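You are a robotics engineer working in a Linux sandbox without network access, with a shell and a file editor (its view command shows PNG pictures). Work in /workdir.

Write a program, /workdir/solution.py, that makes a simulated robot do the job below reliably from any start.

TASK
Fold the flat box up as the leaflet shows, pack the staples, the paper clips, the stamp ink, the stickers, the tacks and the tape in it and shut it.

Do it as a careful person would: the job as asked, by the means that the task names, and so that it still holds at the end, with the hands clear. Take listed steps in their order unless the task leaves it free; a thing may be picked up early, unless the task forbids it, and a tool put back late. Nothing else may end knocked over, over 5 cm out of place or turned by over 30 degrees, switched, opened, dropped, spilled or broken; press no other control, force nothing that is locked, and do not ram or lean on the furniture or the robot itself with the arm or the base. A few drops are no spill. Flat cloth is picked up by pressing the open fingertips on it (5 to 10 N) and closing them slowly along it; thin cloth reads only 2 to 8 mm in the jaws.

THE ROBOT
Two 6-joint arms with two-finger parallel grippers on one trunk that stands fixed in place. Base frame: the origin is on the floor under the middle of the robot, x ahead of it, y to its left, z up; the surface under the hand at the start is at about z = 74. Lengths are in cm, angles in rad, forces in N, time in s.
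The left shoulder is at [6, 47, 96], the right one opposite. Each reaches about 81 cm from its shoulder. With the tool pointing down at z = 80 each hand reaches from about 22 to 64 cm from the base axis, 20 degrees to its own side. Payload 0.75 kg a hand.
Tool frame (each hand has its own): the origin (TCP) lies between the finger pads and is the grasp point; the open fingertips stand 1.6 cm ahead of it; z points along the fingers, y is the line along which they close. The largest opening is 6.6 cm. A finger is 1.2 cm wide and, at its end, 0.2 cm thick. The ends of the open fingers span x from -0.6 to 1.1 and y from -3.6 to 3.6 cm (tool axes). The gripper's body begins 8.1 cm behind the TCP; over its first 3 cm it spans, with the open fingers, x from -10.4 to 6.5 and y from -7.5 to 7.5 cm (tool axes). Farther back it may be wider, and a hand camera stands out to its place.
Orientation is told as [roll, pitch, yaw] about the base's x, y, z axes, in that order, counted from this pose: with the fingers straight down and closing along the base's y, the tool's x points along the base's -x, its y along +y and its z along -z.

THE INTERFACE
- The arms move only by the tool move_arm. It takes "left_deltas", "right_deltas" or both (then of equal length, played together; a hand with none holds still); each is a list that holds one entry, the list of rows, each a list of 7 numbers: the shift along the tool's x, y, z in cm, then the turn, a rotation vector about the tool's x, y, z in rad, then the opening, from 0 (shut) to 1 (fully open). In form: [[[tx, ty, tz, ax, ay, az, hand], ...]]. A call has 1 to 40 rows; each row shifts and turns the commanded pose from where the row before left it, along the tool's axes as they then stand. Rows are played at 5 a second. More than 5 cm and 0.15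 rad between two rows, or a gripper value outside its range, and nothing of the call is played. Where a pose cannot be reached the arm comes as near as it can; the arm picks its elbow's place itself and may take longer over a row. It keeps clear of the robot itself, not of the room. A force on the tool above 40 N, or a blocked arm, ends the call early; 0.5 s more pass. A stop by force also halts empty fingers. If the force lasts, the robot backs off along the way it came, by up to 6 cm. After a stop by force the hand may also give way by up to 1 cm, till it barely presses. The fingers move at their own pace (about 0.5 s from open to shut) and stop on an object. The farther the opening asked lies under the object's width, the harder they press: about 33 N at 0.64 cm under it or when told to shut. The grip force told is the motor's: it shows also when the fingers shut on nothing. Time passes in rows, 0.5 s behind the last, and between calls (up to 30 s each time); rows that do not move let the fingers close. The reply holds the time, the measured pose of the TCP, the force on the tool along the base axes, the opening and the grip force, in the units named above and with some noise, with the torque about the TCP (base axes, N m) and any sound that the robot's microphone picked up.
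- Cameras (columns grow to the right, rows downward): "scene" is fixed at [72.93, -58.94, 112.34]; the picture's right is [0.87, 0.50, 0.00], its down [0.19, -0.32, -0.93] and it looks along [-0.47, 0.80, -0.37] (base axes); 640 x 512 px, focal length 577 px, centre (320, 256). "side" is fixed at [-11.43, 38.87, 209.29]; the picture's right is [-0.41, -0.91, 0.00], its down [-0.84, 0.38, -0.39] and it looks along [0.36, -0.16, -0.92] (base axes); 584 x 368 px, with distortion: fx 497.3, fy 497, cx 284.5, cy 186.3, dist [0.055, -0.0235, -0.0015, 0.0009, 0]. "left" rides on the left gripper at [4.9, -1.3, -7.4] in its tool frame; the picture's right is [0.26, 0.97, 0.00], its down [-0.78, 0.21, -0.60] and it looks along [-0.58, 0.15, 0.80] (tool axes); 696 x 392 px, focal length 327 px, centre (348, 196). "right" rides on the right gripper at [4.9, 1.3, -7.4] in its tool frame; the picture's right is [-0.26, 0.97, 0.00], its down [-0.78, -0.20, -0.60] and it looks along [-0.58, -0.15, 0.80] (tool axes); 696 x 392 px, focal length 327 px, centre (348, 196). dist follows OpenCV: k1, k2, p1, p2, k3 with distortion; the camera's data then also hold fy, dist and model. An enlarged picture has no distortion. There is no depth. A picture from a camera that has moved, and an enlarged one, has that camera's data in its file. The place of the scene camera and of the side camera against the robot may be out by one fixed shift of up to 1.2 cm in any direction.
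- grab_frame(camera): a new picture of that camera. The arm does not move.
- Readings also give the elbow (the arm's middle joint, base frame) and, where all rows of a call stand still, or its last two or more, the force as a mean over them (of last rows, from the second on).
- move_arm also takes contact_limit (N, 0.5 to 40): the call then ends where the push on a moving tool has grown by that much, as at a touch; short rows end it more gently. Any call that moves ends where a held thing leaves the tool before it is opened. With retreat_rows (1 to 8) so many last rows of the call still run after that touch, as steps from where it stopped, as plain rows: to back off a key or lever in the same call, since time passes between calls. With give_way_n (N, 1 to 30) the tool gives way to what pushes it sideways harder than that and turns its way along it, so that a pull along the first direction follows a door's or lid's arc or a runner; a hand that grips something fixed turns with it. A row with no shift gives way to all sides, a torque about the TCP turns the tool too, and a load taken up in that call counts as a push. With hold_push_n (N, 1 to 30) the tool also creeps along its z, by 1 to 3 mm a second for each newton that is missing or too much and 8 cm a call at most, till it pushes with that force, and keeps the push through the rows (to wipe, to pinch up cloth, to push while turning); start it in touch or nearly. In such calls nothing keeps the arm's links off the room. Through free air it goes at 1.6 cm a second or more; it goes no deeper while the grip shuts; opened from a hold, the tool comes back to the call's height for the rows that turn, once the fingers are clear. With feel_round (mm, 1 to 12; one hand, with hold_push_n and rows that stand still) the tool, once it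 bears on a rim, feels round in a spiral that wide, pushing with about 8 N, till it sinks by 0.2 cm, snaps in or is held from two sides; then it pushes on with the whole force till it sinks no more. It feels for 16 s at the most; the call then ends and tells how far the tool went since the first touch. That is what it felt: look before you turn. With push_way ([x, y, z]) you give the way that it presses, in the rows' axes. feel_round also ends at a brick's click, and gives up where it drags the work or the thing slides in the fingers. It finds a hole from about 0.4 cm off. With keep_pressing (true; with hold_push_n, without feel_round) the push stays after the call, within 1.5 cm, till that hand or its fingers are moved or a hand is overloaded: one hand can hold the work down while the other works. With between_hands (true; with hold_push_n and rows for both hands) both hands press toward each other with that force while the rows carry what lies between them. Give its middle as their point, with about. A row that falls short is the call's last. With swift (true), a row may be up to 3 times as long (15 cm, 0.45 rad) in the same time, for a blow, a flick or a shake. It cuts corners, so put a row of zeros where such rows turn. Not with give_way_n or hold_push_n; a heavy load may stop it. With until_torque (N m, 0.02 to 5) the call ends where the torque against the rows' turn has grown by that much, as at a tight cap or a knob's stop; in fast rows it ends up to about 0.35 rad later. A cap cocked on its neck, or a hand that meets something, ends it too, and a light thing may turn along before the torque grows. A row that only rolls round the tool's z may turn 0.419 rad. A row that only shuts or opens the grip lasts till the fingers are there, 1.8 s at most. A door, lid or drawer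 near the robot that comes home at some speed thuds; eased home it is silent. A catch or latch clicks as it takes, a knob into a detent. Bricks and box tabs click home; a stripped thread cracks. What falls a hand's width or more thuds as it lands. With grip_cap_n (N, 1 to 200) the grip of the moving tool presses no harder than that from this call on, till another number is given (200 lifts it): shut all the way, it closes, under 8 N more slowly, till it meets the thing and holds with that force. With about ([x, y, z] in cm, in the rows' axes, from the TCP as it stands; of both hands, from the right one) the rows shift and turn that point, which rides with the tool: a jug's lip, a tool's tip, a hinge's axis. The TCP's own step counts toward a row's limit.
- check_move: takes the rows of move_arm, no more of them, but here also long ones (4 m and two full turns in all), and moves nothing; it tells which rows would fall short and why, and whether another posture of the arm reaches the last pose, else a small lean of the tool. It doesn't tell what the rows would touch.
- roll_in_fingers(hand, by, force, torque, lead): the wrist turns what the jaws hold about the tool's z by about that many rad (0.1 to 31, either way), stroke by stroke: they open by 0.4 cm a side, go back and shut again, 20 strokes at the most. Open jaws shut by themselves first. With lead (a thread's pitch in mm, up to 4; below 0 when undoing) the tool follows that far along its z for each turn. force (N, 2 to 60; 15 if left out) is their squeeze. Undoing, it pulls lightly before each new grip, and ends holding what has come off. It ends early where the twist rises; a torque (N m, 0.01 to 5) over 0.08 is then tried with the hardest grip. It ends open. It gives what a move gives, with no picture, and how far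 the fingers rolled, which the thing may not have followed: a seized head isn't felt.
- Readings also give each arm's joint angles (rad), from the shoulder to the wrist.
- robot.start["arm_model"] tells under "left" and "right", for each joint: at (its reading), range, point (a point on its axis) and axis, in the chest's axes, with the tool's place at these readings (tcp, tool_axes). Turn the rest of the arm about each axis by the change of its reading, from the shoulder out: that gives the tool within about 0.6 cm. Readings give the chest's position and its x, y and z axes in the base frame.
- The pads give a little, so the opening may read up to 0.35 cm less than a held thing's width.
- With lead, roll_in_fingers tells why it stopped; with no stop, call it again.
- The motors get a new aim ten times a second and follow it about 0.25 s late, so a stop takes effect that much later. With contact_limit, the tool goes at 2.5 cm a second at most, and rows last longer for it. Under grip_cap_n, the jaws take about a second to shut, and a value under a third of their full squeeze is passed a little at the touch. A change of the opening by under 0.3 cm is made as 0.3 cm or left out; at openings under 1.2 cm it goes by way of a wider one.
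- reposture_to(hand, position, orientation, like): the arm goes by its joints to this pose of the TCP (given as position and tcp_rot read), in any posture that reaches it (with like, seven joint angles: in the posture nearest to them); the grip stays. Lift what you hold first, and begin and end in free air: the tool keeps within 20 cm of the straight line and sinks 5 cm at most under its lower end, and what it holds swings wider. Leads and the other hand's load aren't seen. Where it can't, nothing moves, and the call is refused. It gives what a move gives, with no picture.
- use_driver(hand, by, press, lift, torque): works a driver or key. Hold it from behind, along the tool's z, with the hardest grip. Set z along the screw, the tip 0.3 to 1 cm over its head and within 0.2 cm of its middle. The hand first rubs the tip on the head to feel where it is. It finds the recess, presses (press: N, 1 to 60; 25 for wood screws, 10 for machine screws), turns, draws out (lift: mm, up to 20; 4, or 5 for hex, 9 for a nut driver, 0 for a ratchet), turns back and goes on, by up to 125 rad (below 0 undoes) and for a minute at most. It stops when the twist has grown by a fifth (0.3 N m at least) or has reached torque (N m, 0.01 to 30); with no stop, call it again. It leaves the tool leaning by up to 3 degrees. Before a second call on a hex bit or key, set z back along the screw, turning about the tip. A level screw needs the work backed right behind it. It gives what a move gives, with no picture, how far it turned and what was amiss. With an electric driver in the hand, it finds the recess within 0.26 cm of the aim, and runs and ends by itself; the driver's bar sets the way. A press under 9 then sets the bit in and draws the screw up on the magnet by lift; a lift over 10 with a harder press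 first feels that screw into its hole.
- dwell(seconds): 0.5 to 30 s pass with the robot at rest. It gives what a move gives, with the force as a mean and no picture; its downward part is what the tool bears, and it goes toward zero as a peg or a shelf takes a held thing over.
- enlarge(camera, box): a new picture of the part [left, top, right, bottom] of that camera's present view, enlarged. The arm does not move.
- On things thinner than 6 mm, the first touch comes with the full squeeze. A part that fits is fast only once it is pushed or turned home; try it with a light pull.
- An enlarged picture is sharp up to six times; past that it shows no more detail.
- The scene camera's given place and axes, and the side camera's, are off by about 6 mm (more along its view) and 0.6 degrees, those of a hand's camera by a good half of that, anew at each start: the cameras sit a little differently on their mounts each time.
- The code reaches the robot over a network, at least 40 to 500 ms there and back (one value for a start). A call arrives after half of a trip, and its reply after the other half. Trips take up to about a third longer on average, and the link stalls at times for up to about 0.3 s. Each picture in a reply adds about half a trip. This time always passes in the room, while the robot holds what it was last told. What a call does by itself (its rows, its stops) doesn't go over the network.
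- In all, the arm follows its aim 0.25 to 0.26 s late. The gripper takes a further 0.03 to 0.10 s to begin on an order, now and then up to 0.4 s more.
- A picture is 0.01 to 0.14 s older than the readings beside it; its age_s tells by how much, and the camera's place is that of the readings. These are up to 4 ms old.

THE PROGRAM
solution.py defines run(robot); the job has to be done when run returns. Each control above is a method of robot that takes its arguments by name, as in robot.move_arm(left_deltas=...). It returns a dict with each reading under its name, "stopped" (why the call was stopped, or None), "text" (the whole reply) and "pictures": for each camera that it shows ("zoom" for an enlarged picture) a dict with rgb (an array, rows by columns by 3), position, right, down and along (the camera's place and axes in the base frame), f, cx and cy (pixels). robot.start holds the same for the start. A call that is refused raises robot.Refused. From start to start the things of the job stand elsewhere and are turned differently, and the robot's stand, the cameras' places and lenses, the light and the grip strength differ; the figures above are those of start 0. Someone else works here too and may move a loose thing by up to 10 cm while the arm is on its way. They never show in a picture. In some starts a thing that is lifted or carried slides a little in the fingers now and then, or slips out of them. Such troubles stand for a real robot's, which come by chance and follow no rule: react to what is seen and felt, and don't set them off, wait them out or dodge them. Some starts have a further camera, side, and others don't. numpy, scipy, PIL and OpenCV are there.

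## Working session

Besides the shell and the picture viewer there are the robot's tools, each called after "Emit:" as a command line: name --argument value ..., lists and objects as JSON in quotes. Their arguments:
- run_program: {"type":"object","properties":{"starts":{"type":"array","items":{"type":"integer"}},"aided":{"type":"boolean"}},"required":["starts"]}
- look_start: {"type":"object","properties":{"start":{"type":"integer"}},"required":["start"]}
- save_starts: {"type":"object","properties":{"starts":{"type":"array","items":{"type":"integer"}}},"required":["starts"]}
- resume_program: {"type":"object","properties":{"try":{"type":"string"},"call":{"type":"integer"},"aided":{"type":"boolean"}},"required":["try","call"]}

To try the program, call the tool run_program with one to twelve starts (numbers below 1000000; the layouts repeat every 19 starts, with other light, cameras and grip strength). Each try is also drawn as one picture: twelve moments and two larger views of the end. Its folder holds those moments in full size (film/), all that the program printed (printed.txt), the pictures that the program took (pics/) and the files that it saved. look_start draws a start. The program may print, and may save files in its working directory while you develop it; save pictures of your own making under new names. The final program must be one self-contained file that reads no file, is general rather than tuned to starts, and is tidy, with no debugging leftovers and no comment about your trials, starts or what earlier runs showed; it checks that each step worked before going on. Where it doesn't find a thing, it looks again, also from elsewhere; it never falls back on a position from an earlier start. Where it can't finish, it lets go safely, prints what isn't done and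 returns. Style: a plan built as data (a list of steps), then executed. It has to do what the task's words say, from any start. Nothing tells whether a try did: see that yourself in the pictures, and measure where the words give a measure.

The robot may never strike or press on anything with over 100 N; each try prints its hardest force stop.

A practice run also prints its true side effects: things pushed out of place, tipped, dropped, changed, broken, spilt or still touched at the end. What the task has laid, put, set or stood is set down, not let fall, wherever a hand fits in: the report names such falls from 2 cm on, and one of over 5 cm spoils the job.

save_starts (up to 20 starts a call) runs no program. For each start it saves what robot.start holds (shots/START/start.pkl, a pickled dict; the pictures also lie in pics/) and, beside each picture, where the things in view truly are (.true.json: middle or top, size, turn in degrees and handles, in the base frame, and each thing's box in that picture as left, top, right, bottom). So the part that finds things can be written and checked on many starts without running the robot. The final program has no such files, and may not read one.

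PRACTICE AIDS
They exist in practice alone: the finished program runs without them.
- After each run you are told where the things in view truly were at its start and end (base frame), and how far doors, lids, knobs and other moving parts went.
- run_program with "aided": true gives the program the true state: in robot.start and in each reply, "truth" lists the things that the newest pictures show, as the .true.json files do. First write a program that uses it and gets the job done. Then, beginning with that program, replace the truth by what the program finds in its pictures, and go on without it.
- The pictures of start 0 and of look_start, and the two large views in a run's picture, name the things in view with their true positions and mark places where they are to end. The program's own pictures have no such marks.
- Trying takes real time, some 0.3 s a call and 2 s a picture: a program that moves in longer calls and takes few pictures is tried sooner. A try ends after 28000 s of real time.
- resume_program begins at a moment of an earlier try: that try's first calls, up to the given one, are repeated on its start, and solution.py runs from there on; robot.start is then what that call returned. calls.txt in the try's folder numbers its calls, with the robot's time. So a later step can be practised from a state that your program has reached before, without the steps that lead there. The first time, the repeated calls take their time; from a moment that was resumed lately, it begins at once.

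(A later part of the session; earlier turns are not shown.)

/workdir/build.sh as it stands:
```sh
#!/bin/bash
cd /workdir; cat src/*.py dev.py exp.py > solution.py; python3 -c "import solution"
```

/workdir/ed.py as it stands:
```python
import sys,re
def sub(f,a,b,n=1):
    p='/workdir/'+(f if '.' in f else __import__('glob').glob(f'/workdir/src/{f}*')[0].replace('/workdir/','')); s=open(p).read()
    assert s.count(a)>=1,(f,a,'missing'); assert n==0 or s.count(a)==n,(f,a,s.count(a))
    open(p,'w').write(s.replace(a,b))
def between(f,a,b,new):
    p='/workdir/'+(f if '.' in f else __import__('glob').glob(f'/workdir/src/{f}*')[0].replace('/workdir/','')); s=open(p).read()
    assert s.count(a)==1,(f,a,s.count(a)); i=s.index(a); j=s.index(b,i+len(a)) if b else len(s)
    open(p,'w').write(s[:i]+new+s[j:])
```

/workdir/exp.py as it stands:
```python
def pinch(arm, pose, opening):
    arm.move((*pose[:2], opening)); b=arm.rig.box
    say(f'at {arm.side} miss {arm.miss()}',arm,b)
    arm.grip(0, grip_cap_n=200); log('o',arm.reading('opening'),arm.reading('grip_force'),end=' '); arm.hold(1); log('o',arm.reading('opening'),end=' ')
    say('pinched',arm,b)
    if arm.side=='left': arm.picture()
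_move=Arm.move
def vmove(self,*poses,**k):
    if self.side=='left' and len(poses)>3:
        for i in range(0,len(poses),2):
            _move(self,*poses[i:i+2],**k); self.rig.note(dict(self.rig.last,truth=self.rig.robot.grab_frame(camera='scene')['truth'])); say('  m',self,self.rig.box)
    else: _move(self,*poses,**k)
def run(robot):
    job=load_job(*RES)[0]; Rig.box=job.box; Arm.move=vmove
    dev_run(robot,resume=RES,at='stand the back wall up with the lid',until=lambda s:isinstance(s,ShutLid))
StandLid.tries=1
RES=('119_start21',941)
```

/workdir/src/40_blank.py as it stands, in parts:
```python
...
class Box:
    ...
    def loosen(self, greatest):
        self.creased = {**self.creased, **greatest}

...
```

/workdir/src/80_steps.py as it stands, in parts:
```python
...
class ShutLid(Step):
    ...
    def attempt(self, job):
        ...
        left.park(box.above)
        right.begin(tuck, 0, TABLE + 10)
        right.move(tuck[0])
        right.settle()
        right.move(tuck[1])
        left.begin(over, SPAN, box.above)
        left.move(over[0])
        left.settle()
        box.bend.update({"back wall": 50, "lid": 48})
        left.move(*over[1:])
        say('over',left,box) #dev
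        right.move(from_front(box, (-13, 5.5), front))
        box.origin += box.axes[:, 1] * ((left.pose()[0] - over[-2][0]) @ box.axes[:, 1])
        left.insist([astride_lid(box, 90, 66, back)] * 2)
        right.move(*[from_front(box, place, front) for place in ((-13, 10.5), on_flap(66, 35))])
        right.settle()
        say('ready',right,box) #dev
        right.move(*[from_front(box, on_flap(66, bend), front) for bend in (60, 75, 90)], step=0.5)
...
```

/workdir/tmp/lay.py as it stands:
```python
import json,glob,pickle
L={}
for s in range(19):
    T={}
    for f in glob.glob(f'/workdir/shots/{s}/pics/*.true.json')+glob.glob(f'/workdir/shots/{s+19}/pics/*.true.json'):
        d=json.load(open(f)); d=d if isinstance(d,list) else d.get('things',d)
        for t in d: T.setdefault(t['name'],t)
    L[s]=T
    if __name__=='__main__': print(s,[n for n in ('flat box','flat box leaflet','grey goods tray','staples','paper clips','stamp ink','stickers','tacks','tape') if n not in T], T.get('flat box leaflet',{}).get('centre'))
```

```bash
cd /workdir && cat src/20_arm.py src/50_looking.py
```

```text
# ---------------------------------------------------------------- moving an arm

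PARKED = {"left": np.array([32.0, 40.0, 104.0]), "right": np.array([30.0, -36.0, 100.0])}
DETOURS = ((0.1, 0), (0.2, 0), (0.25, 0.15), (0.4, 0.2), (0.1, -0.2), (0.55, 0.4))


class Trouble(Exception):
    """A step did not work out."""


class Arm:
    """One arm, moved in true coordinates: joint offsets, sag and friction are made up for."""

    push = (np.zeros(3), 0.0)
    beyond = np.zeros(3)
    squeeze = 200
    white = None
    carrying = False

    def __init__(self, rig, side):
        self.rig, self.side = rig, side
        self.offset = np.zeros(6)
        self.mount = np.zeros(6)
        self.trim = self.sure_trim = np.zeros(6)
        self.way = np.zeros(6)
        self.opening = SPAN
        self.adrift = True
        self.aim = self.read()
        self.goal = self.joints()
        self.lens, (point, axes) = View(rig.last["pictures"][side]), self.aim
        self.bracket = axes.T @ (self.lens.point - point), axes.T @ self.lens.axes

    def reading(self, name):
        return self.rig.last[f"{self.side}_{name}"]

    def read(self):
        axes = Rotation.from_euler("xyz", self.reading("tcp_rot")).as_matrix() @ DOWN
        return np.array(self.reading("position"), float), axes

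    def joints(self):
        return np.delete(np.array(self.reading("joint angles"), float), 2) + self.offset

    def pose(self):
        return forward(self.side, self.joints())

    def lag(self, q, way):
        """How far the joints stay behind their aim, under gravity and friction."""
        point, _, elbow, wrist = links(self.side, q)
        out = [np.hypot(*(p - SHOULDER[self.side])[:2]) for p in (elbow, wrist, point)]
        load = 0.105 * out[0] + 0.08 * out[1] + 0.035 * out[2]
        sag = np.array([0, 2.3 * load, 5, 0, 0, 0])
        friction = np.array([5, 5 + 1.05 * load, 8, 3, 2.5, 5])
        return (way * friction - sag) / 1000 - self.trim

    def strain(self, q):
        """How far beyond their place the joints must aim for a finger to push as it should."""
        force, across = self.push
        if not np.any(force):
            return np.zeros(6)
        return force @ tip_jacobian(self.side, q, across) / 100 / STIFFNESS

    def aims(self, joint_path, openings):
        """What the controller must aim at (point, axes, opening) to take the arm through these true joint angles."""
        aims = []
        for q, opening in zip(joint_path, openings):
            self.way = np.clip(self.way + (q - self.goal) / 0.002, -1, 1)
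            aim = q - self.offset + self.lag(q, self.way) + self.strain(q)
            aims.append((*forward(self.side, np.clip(aim, LOWEST + 0.003, HIGHEST - 0.003)), opening))
            self.goal, self.opening = q, opening
        return aims

    def rows(self, aims):
        """The rows that lead through aims, and for each row the number of the aim that it leads to."""
        rows, numbers = [], []
        for number, (point, axes, opening) in enumerate(aims):
            shift, turn = point - self.aim[0], turn_of(self.aim[1].T @ axes)
            parts = int(max(np.linalg.norm(shift) / 4.9, np.linalg.norm(turn) / 0.148)) + 1
            for part in range(parts):
                now = self.aim[1] @ spin(turn * part / parts)
                rows.append([*map(float, now.T @ shift / parts), *map(float, turn / parts), float(np.clip(opening / SPAN, 0, 1))])
                numbers.append(number)
            self.aim = point, axes
        return rows, numbers

    def track(self, poses, step, turn, start=None):
        """Joint angles and openings along straight lines through poses (point, axes[, opening])."""
        q, opening = self.goal if start is None else start, self.opening
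        point, axes = forward(self.side, q)
        path, openings = [], []
        for pose in poses:
            wide = pose[2] if len(pose) > 2 else opening
            shift, twist = pose[0] - point, turn_of(axes.T @ pose[1])
            parts = int(max(np.linalg.norm(shift) / step, np.linalg.norm(twist) / turn) - 1e-6) + 1
            share = 0.0
            while share < 1 - 1e-6:
                before = q
                for stride in min(1 / parts, 1 - share) * np.array([1, 0.5, 0.25, 0.1]):
                    q = eased_posture(self.side, point + (share + stride) * shift, axes @ spin((share + stride) * twist), before)
                    if q is None or abs(q[3] - before[3]) < 0.22:
                        break
                share += stride
                if not within_limits(q) or np.abs(q - before).max() > 1.2:
                    raise Trouble(f"the {self.side} hand cannot reach {np.round(pose[0])}")
                path.append(q)
                openings.append(opening + share * (wide - opening))
            point, axes, opening = pose[0], pose[1], wide
        return path, openings

    def play(self, path, openings, **options):
        self.squeeze = options.pop("grip_cap_n", self.squeeze)
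        self.rig.play({self: self.aims(path, openings)}, grip_cap_n=self.squeeze, **options)

    def move(self, *poses, step=2.5, turn=0.11, **options):
        self.play(*self.track(poses, step, turn), **options)

    def insist(self, poses, **options):
        """Goes through poses against a load, aiming each time by as much beyond as the hand has stayed behind."""
        for pose in poses:
            self.move((pose[0] + self.beyond, *pose[1:]), **options)
            self.beyond = np.clip(self.beyond + 0.8 * (pose[0] - self.pose()[0]), -2, 2)
            if VERBOSE: say(f'{self.side[0]}{np.round(self.beyond,1)}',self,self.rig.box) #dev

    def swing(self, q, opening=None, **options):
        """Goes to joint angles by the straight way in joint space."""
        opening = self.opening if opening is None else opening
        path, last = [], forward(self.side, self.goal)
        for share in np.linspace(0, 1, 121)[1:]:
            here = self.goal + share * (q - self.goal)
            point, axes = forward(self.side, here)
            if share == 1 or np.linalg.norm(point - last[0]) > 3.2 or np.linalg.norm(turn_of(last[1].T @ axes)) > 0.105:
                path.append(here)
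                last = point, axes
        self.play(path, [opening] * len(path), **options)

    def posture_for(self, poses):
        """The joint angles at the first pose from which all the others can be passed through, or None."""
        found = []
        for q in postures(self.side, *poses[0][:2]):
            try:
                path = self.track(poses, 4.0, 0.2, q)[0]
            except Trouble:
                continue
            if all(within_limits(p, 0.09) for p in path):
                found.append(q)
        return max(found, key=lambda q: q[4]) if found else None

    def effort(self, poses):
        """How far the joints have to turn to begin a path, and how cramped it is; infinite if it cannot be followed."""
        q = self.posture_for(poses)
        room = self.rig.room.clearance(np.concatenate([hull(pose) for pose in poses]), False).min()
        return np.inf if q is None else np.abs(q - self.goal).max() + 10 * (q[4] < 0) + 3 * max(1.5 - room, 0)

    def travel(self, q, floor, opening=None):
        """Swings to joint angles above a height, by a higher way where the straight one passes too near something."""
        def margin(route):
            hands = np.array([hull(forward(self.side, a + share * (b - a))) for a, b in zip([self.goal, *route], route)
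                              for share in np.linspace(0.1, 0.9, 9)])
            return min(self.rig.room.clearance(hands).min() - 0.5, hands[..., 2].min() - floor + 3)

        self.rise(floor)
        self.beyond = Arm.beyond
        middle, home = (self.goal + q) / 2, postures(self.side, PARKED[self.side], DOWN)[0]
        ways = [middle + change for change in np.array([(0, -lift, tuck, 0, 0, 0) for lift, tuck in DETOURS])]
        routes = [[q], *[[way, q] for way in (*ways, home) if within_limits(way, 0.05)]]
        for stop in max(routes, key=lambda route: min(margin(route), 0)):
            self.swing(stop, opening, grip_cap_n=self.squeeze if opening is None else 200)
        if self.adrift:
            self.rezero()

    def begin(self, poses, opening, floor):
        """Goes over at a safe height to above the first pose of a path."""
        q = self.posture_for(from_above(poses, floor))
        if q is None:
            raise Trouble(f"the {self.side} hand cannot work at {np.round(poses[0][0])}")
        self.travel(q, floor, opening)

    def easiest(self, paths):
        """Of several paths that do the same, the one that the joints follow best."""
        return min(paths, key=self.effort)

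    def park(self, floor=TABLE + 14):
        home = postures(self.side, PARKED[self.side], DOWN)[0]
        if np.abs(home - self.goal).max() > 0.1:
            self.travel(home, floor, SPAN)

    def rise(self, height):
        """Goes straight up, and turns more upright on the way if the wrist needs that."""
        point, axes = forward(self.side, self.goal)
        if height - point[2] < 0.5:
            return
        ways = []
        for share in (0, 0.5, 1):
            with suppress(Trouble):
                ways = ways or self.track([(np.r_[point[:2], height], spin(share * np.cross(Z, axes[:, 2])) @ axes)], 2.5, 0.11)
        if not ways:
            raise Trouble(f"the {self.side} hand cannot rise from {np.round(point)}")
        self.play(*ways)

    def shift(self, by, **options):
        point, axes = forward(self.side, self.goal)
        self.move((point + by, axes), **options)

    def grip(self, opening, **options):
        self.play([self.goal], [opening], **options)

    def hold(self, seconds):
        self.rig.note(self.rig.robot.dwell(seconds=seconds))

    def miss(self):
        return self.pose()[0] - forward(self.side, self.goal)[0]

    def settle(self, tolerance=0.12, tries=3):
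        """In free air: corrects the aim until the hand is where it should be."""
        for _ in range(tries):
            wanted = self.goal - self.joints()
            if np.linalg.norm(self.miss()) < tolerance and np.abs(wanted).max() < 0.012:
                break
            self.trim = self.trim - np.clip(wanted, -0.03, 0.03)
            self.sure_trim = self.sure_trim if self.adrift else self.trim
            self.way = np.where(np.abs(wanted) > 0.003, np.sign(wanted), self.way)
            self.play([self.goal], [self.opening])

    def anchor(self):
        """After a stop the controller aims so that the arm stays where it has got to."""
        q = self.joints()
        self.aim, self.adrift = forward(self.side, q - self.offset + self.lag(q, 0)), True

    def resync(self):
        self.goal, self.way = self.joints(), np.zeros(6)
        self.anchor()

    def rezero(self):
        """In free air: tells the controller outright where the aim is."""
        turned = Rotation.from_matrix(self.aim[1] @ DOWN).as_euler("xyz")
        if self.rig.last['t']>20: log(f'{{drift {self.side} {self.miss()}}}',end=' ') #dev
        self.rig.last = self.rig.robot.reposture_to(hand=self.side, position=self.aim[0].tolist(), orientation=turned.tolist(),
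                                                    like=list(self.reading("joint angles")))
        self.adrift, self.trim = False, self.sure_trim

    def picture(self):
        """The hand camera's picture with the joint readings at which it was taken."""
        view = View(self.rig.robot.grab_frame(camera=self.side)["pictures"][self.side], self.white)
        self.white, view.arm, view.joints = view.white, self, self.joints() - self.offset
        view.point, view.axes = self.camera(view.joints)
        return view

    def camera(self, joints, offset=None, mount=None):
        offset = self.offset if offset is None else offset
        mount = self.mount if mount is None else mount
        point, axes = forward(self.side, joints + offset)
        place, turned = self.bracket
        return point + axes @ (place + mount[:3]), axes @ spin(mount[3:]) @ turned

    def unhidden(self, q, points):
        """Which points neither the open fingers nor the bench hide from the hand's camera."""
        point, axes = forward(self.side, q)
        eye = self.bracket[0]
        rays, free = (points - point) @ axes - eye, self.rig.room.in_sight(point + axes @ eye, points)
        for x in (1.5, -1.0):
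            crossing = eye + rays * (x - eye[0]) / np.minimum(rays[:, :1], -1e-3)
            free &= (crossing[:, 2] > 1.9) | (np.abs(crossing[:, 1]) < 3.0)
        return free


class Rig:
    """The robot, its newest readings and its two arms."""

    def __init__(self, robot):
        self.robot, self.last, self.room, self.clicks = robot, robot.start, Room(), 0
        self.left, self.right = Arm(self, "left"), Arm(self, "right")
        self.arms = {"left": self.left, "right": self.right}

    def note(self, reply):
        self.last = reply
        self.clicks += sum(line.count("click") for line in reply["text"].splitlines() if line.startswith("heard"))

    def play(self, aims, slips=0, **options):
        """Takes one arm or both through their aims. Card that leaves the jaws is no reason to stop."""
        rows, numbers = zip(*[arm.rows(own) for arm, own in aims.items()])
        count = max(map(len, rows))
        rows = [own + [[0.0] * 6 + [own[-1][6]]] * (count - len(own)) for own in rows]
        for first in range(0, count, 40):
            self.note(self.robot.move_arm(**{f"{arm.side}_deltas": [own[first:first + 40]] for arm, own in zip(aims, rows)}, **options))
            text = self.last["text"]
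            if self.last["stopped"] or "out of reach" in text:
                slipped = re.search(r"row (\d+).*left the tool", text)
                if slipped and slips < 3 and not any(arm.carrying for arm in aims):
                    row = first + int(slipped[1]) - 1
                    rest = {arm: [(*arm.aim, arm.opening)] for arm in self.arms.values()}
                    rest.update({arm: aims[arm][own[min(row, len(own) - 1)]:] for arm, own in zip(aims, numbers)})
                    for arm in rest:
                        log(f"{{{arm.side} read-aim {arm.read()[0]-rest[arm][0][0]} F {arm.reading('contact_force')}}}",end=' ') #dev
                        arm.anchor()
                    self.play(rest, slips + 1, **options)
                    return
                for arm in self.arms.values() if self.last["stopped"] else aims:
                    arm.resync()
                raise Trouble(f"the {' or '.join(arm.side for arm in aims)} hand was stopped on its way")


# ---------------------------------------------------------------- looking round

SLANTS = list(product(range(-120, 121, 30), (-15, 5, 25), (-25, 0, 25)))
OVERLOOKS = {"left": [(27, 30, 109, 18), (34, 14, 106, 10), (34, 48, 108, 10)],
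             "right": [(28, -14, 109, 18), (34, -20, 106, 0), (34, -36, 108, 10), (28, -2, 104, 10)]}


def stations(arm, targets, distances, floor, slants=SLANTS):
    """The postures above a height from which the hand's camera sees one of the targets over the fingers."""
    (place, turned), found = arm.bracket, []
    for target, far, (yaw, pitch, roll) in product(targets, distances, slants):
        axes = rot(Z, yaw) @ rot(Y, pitch) @ rot(X, roll) @ DOWN
        pose = target - far * axes @ turned @ unit([0, -0.25, 1]) - axes @ place, axes
        q = (postures(arm.side, *pose) or [None])[0]
        if within_limits(q, 0.15) and q[4] > 0.35 and hull(pose)[:, 2].min() > floor and arm.rig.room.clearance(hull(pose)).min() > 1.5:
            found.append(q)
    return found


def look_from(arm, q, floor):
    """A picture from a posture, or from as near to it as the arm gets."""
    with suppress(Trouble):
        arm.travel(q, floor, SPAN)
    return arm.picture()


def overlook(arm, x, y, z, pitch):
    return look_from(arm, postures(arm.side, np.array([x, y, z], float), rot(Y, pitch) @ DOWN)[0], z - 12)


def lookouts(arm, box, count):
    """Postures, as unlike as can be, from which the hand's camera sees much of the flat blank's rim."""
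    edges, found = box.edges(), []
    for q in stations(arm, [box.at(0, y, 0) for y in (-12, -3, 8, 20)], (24, 31, 38), box.above):
        camera = arm.camera(q - arm.offset)
        rim = skyline(arm.lens, edges, camera)[1]
        found.append((np.sum(np.linalg.norm(rim[arm.unhidden(q, rim)] - camera[0], axis=1) ** -0.5), q, camera[1]))
    found = sorted(found, key=lambda item: -item[0])[:max(len(found) // 2, count)]
    chosen = found[:1]
    while found and len(chosen) < count:
        chosen.append(max(found, key=lambda item: min(np.linalg.norm(item[2] - other[2]) + np.linalg.norm(item[1][:3] - other[1][:3])
                                                      for other in chosen)))
    tour, left = [arm.goal], [item[1] for item in chosen]
    while left:
        tour.append(left.pop(int(np.argmin([np.abs(q - tour[-1]).max() for q in left]))))
    return tour[1:]


def leaning_board(x, y, yaw, lean):
    return np.array([x, y, TABLE]), rot(Z, yaw) @ rot(Y, lean)


def find_leaflet(box, views):
    """The leaning plane beyond the blank on which the views agree about the leaflet's brown drawings, or None."""
    brown = [view.card * (1 - cv2.dilate(view.cover(box.panels()), np.ones((11, 11), np.uint8))) for view in views]

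    def votes(plane, step):
        foot, axes = leaning_board(plane[0], box.origin[1], *plane[1:])
        along, up = np.meshgrid(np.arange(-20, 35, step), np.arange(1, 28, step))
        points = foot + np.dstack([0 * up, along, up]) @ axes.T
        seen = np.array([view.read_at(image, points) for view, image in zip(views, brown)])
        return np.clip(np.clip(seen, 0, 1).sum(0) - 1 + 2 * np.clip(seen, -1, 0).sum(0), 0, None) * step ** 2, along

    def score(plane, step=0.5):
        return votes(plane, step)[0].sum() * (1 - ((plane[2] - 30) / 40) ** 2)

    planes = product(box.edges()[0][:, 0].max() + np.arange(-4, 25, 1.5), (-12, -6, 0, 6, 12), (20, 30, 40))
    start = np.array(max(planes, key=lambda plane: score(plane, 1.5)))
    ways = np.array([[1, 0, 0], [0.4, 3, 0], [-1, 0, 4]])
    found, best = climb(lambda shares: score(start + shares @ ways), np.zeros(3), np.ones(3), 0.1)
    if best < 60:
        return None
    plane = start + found @ ways
    (weight, along), (foot, axes) = votes(plane, 0.5), leaning_board(plane[0], box.origin[1], *plane[1:])
    return foot + axes[:, 1] * np.percentile(along[weight > 0.1], [2, 98]).mean(), axes


def find_tray(views):
    """The middle and the axes of the dark tray under the coloured goods, or None."""
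    dark, gaudy = [], []
    for view in views:
        hue, strength, value = cv2.split(cv2.cvtColor(view.colour, cv2.COLOR_RGB2HSV))
        free = view.arm.unhidden(view.joints + view.arm.offset, GRID.reshape(-1, 3)).reshape(GRID.shape[:2])
        bright = np.float32((strength > 0.35) & (value > 0.3) & ((hue > 100) | (hue < 12)))
        gaudy.append(view.read_at(bright, GRID + Z * 2) * free)
        dark.append(view.read_at(np.where(view.card > 0.5, -1, 1 - 2 * ramp(view.light, 0.5, 0.6)) * (view.light > 0.22), GRID + Z) * free)
    evidence = np.sum(dark, 0) / np.maximum(np.abs(dark).sum(0), 1)
    allowed = cv2.blur(np.max(gaudy, 0), (19, 19)) * 19 ** 2 > 12
    fit, x, y, yaw = best_fit(evidence, [TRAY_HALF * [(1, 1), (-1, 1), (-1, -1), (1, -1)]], range(0, 180, 3), allowed)
    log('tray',round(fit,2),x,y,yaw)
    return (np.array([x, y, TABLE]), rot(Z, yaw)) if fit > 0.5 else None


def touch_pose(arm, box, far, lean):
    """A pose, about so far from the shoulder, in which the shut fingers rest on the flat blank or just before it; None if there is none."""
    room, found = arm.rig.room, []
    spots = [*product((-7, 0, 7), (-17.3, -11.3, -4, 4, 18, 26), [CARD]), *product((-21, -14, -7, 0, 7, 14), (-23, -27), [0])]
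    for spot, turn in product(spots, (90, -90)):
        point = box.at(spot)
        out = point - SHOULDER[arm.side]
        pose = by_tip(point, rot(Z, np.degrees(np.arctan2(out[1], out[0]))) @ rot(Y, -lean) @ rot(Z, turn) @ DOWN)
        free = min(room.support(point), room.off_tray(point) - 1, room.clearance(hull((*pose, 0))).min(), leeway(arm.side, *pose))
        if free > 1.5 and arm.posture_for([backed(pose, 6), pose]) is not None:
            found.append((abs(np.hypot(*out[:2]) - far) + 2 * arm.effort([pose]) + 4 * (spot[2] == 0), pose))
    return min(found, key=lambda item: item[0])[1] if found else None


def touch(arm, box, pose):
    """Lowers the shut fingers till they bear on what lies under a pose; tells the arm, its readings and the height that it touched."""
    arm.begin([pose], 0, box.above)
    arm.move((pose[0] + 1.6 * Z, pose[1]))
    for height in np.arange(0.8, -3, -0.4):
        arm.move((pose[0] + height * Z, pose[1]), step=0.3)
        if arm.reading("contact_force")[2] > 9:
            joints = arm.joints() - arm.offset
            arm.move(backed(pose, 4))
            return arm, joints, (pose[0] + pose[1] @ [TIP_X, 0, TIP_Z] - box.origin)[2]
    raise Trouble("nothing is felt where the table should be")


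def inspect(arm, box, panels, worked=(), within=0.13):
    """Looks at the box until it is known to within so many cm where these panels are; the worked creases may have any angle."""
    loose = [name for name in CREASES if name.endswith("ear") and PANELS[name][0] in worked]
    spread = np.array([3, 3, 6] + [40 if name in worked else 12 if name in loose else 5 if abs(box.bend[name]) > 8 else 1 for name in CREASES], float)
    watched = np.isin(OWNER, [list(PANELS).index(name) for name in panels])
    views, state = list(box.views), box.state
    known = refine_state(box, views, state, spread)[1]
    for turn in range(6):
        guess = box.in_state(state)
        edges, slopes = guess.edges(), guess.slopes()
        moment = np.einsum("nki,nli->kl", slopes[watched], slopes[watched]) / watched.sum()

        def doubt(known):
            return np.trace(np.linalg.solve(known, moment)) ** 0.5

        def cost(q):
            camera = arm.camera(q - arm.offset)
            kept, points, _, normals = skyline(arm.lens, edges, camera)
            slope = edge_slopes(arm.lens, points, normals, slopes[kept], camera)[arm.unhidden(q, points)]
            away = np.abs(q - arm.goal).max()
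            return np.log(doubt(known + slope.T @ slope * EDGE_WEIGHT)) + 0.25 * away + 5 * (len(views) + turn > 0 and away < 0.3)

        if turn == 0 and not worked and doubt(known) < within + 0.05:
            return
        target, height = edges[0][watched].mean(0), max(guess.above, box.above)
        nearest = max(22 if turn < 2 else 31, height - target[2] + 10)
        places = stations(arm, [target, (target + guess.at(0, 6, 2)) / 2], nearest + np.array([0, 7, 14]), height)
        if not places:
            break
        views.append(look_from(arm, min(sorted(places, key=lambda q: np.abs(q - arm.goal).max())[:200], key=cost), height))
        found, known, fit = refine_state(box, views, rough_state(box, views, spread, False), spread)
        wide=bool(fit<0.86) #dev
        if fit < 0.86:
            other = refine_state(box, views, rough_state(box, views, spread, True), spread)
            found, known, fit = other if other[2] > fit + 0.03 else (found, known, fit)
        surprise = np.max(np.abs(found - box.state) / np.r_[2.5, 2.5, 5, [15] * len(CREASES)])
        log(f'[{fit:.2f} {doubt(known):.2f}]' if fit<0.88 or turn>2 else '.',end='')
        if fit < 0.8:
            views, known = views[-1:] if len(views) > 1 else views, np.diag(spread ** -2)
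        elif fit > 0.89 - 0.015 * turn and doubt(known) < within + 0.035 * turn and (len(views) > 1 or surprise < 1):
            box.take_state(found)
            box.views = views[-3:]
            return
        else:
            state = found
    box.views = ()
    raise Trouble("the box is not seen clearly")
```

```bash
cd /workdir && cat > e_.py <<'EOF'
from ed import *
sub('80','''        box.bend.update({"back wall": 50, "lid": 48})
''','''        box.loosen({"back wall": 95, "lid": 100, "lid flap": 105})
        box.bend.update({"back wall": 50, "lid": 48})
''')
EOF
python3 e_.py && printf 'def run(robot):\n    dev_run(robot)\n' > exp.py && ./build.sh && time python3 tmp/sim.py 7 13 18 2>&1 | tail -20
```

```text
   roll the inner wall over the ears: [34. 22.  3.] -> [32.  8. 24.] m-2.0 -> 1.7 
   raise the left lid wing: [32.  9. 24.] -> [ 33.  29. -17.] m-5.3 -> 3.2 stapl:r[28 -1] stapl:l[37 22] paper:r[28 -1] paper:l[27 26] stamp:r[27 -1] stamp:l[34 30] stick:r[27 -1] stick:l[39 27] tacks:r[27 -1] tacks:l[28 31] tape:r[28 -1] tape:l[32 24] 
   stand the back wall up with the lid: [ 33.  26. -17.] -> [36. 19. 11.] m-inf -> 1.7
   worst {}
13: done t=1222 cpu=18 
   feel how high the box lies: touches 5 
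   raise the right side: [52. 32. 21.] -> [43. 43.  3.] m-inf -> 4.0 
   raise the left side: [40. 43.  3.] -> [43. 45.  3.] m0.4 -> 3.6 
   raise the front wall: [46. 45.  3.] -> [45. 19. -4.] m-inf -> 2.1 
   crease the top of the front wall: [45. 19. -4.] -> [ 45.  22. -14.] m-inf -> 1.5 
   raise the left lid wing: [ 48.  23. -14.] -> [45. 24.  7.] m0.3 -> 4.0 stapl:r[40  4] stapl:l[49 19] paper:r[40  4] paper:l[38 18] stamp:r[40  2] stamp:l[42 24] stick:r[40  4] stick:l[48 24] tacks:r[40 -2] tacks:l[37 23] tape:r[40  1] tape:l[43 19] 
   stand the back wall up with the lid: [43. 21.  7.] -> [45. 15.  7.] m0.7 -> 2.4
   worst {}
18: done t=1198 cpu=15 
   feel how high the box lies: touches 6 
   raise the right side: [47. 18. -6.] -> [43. 39. -3.] m-inf -> 3.8 
   raise the left side: [40. 39. -3.] -> [43. 40. -5.] m0.5 -> 3.5 
   raise the front wall: [46. 41. -5.] -> [45. 15.  6.] m-inf -> 3.8 
   crease the top of the front wall: [45. 15.  6.] -> [41. 23. -6.] m-inf -> 1.9 stapl:r[36  2] stapl:l[46 18] paper:r[36  2] paper:l[35 19] stamp:r[36  2] stamp:l[41 24] stick:r[36  2] stick:l[47 23] tacks:r[36  2] tacks:l[35 25] tape:r[36  2] tape:l[41 19]
   worst {}
real	0m34.207s
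user	0m57.221s
sys	0m2.247s
```

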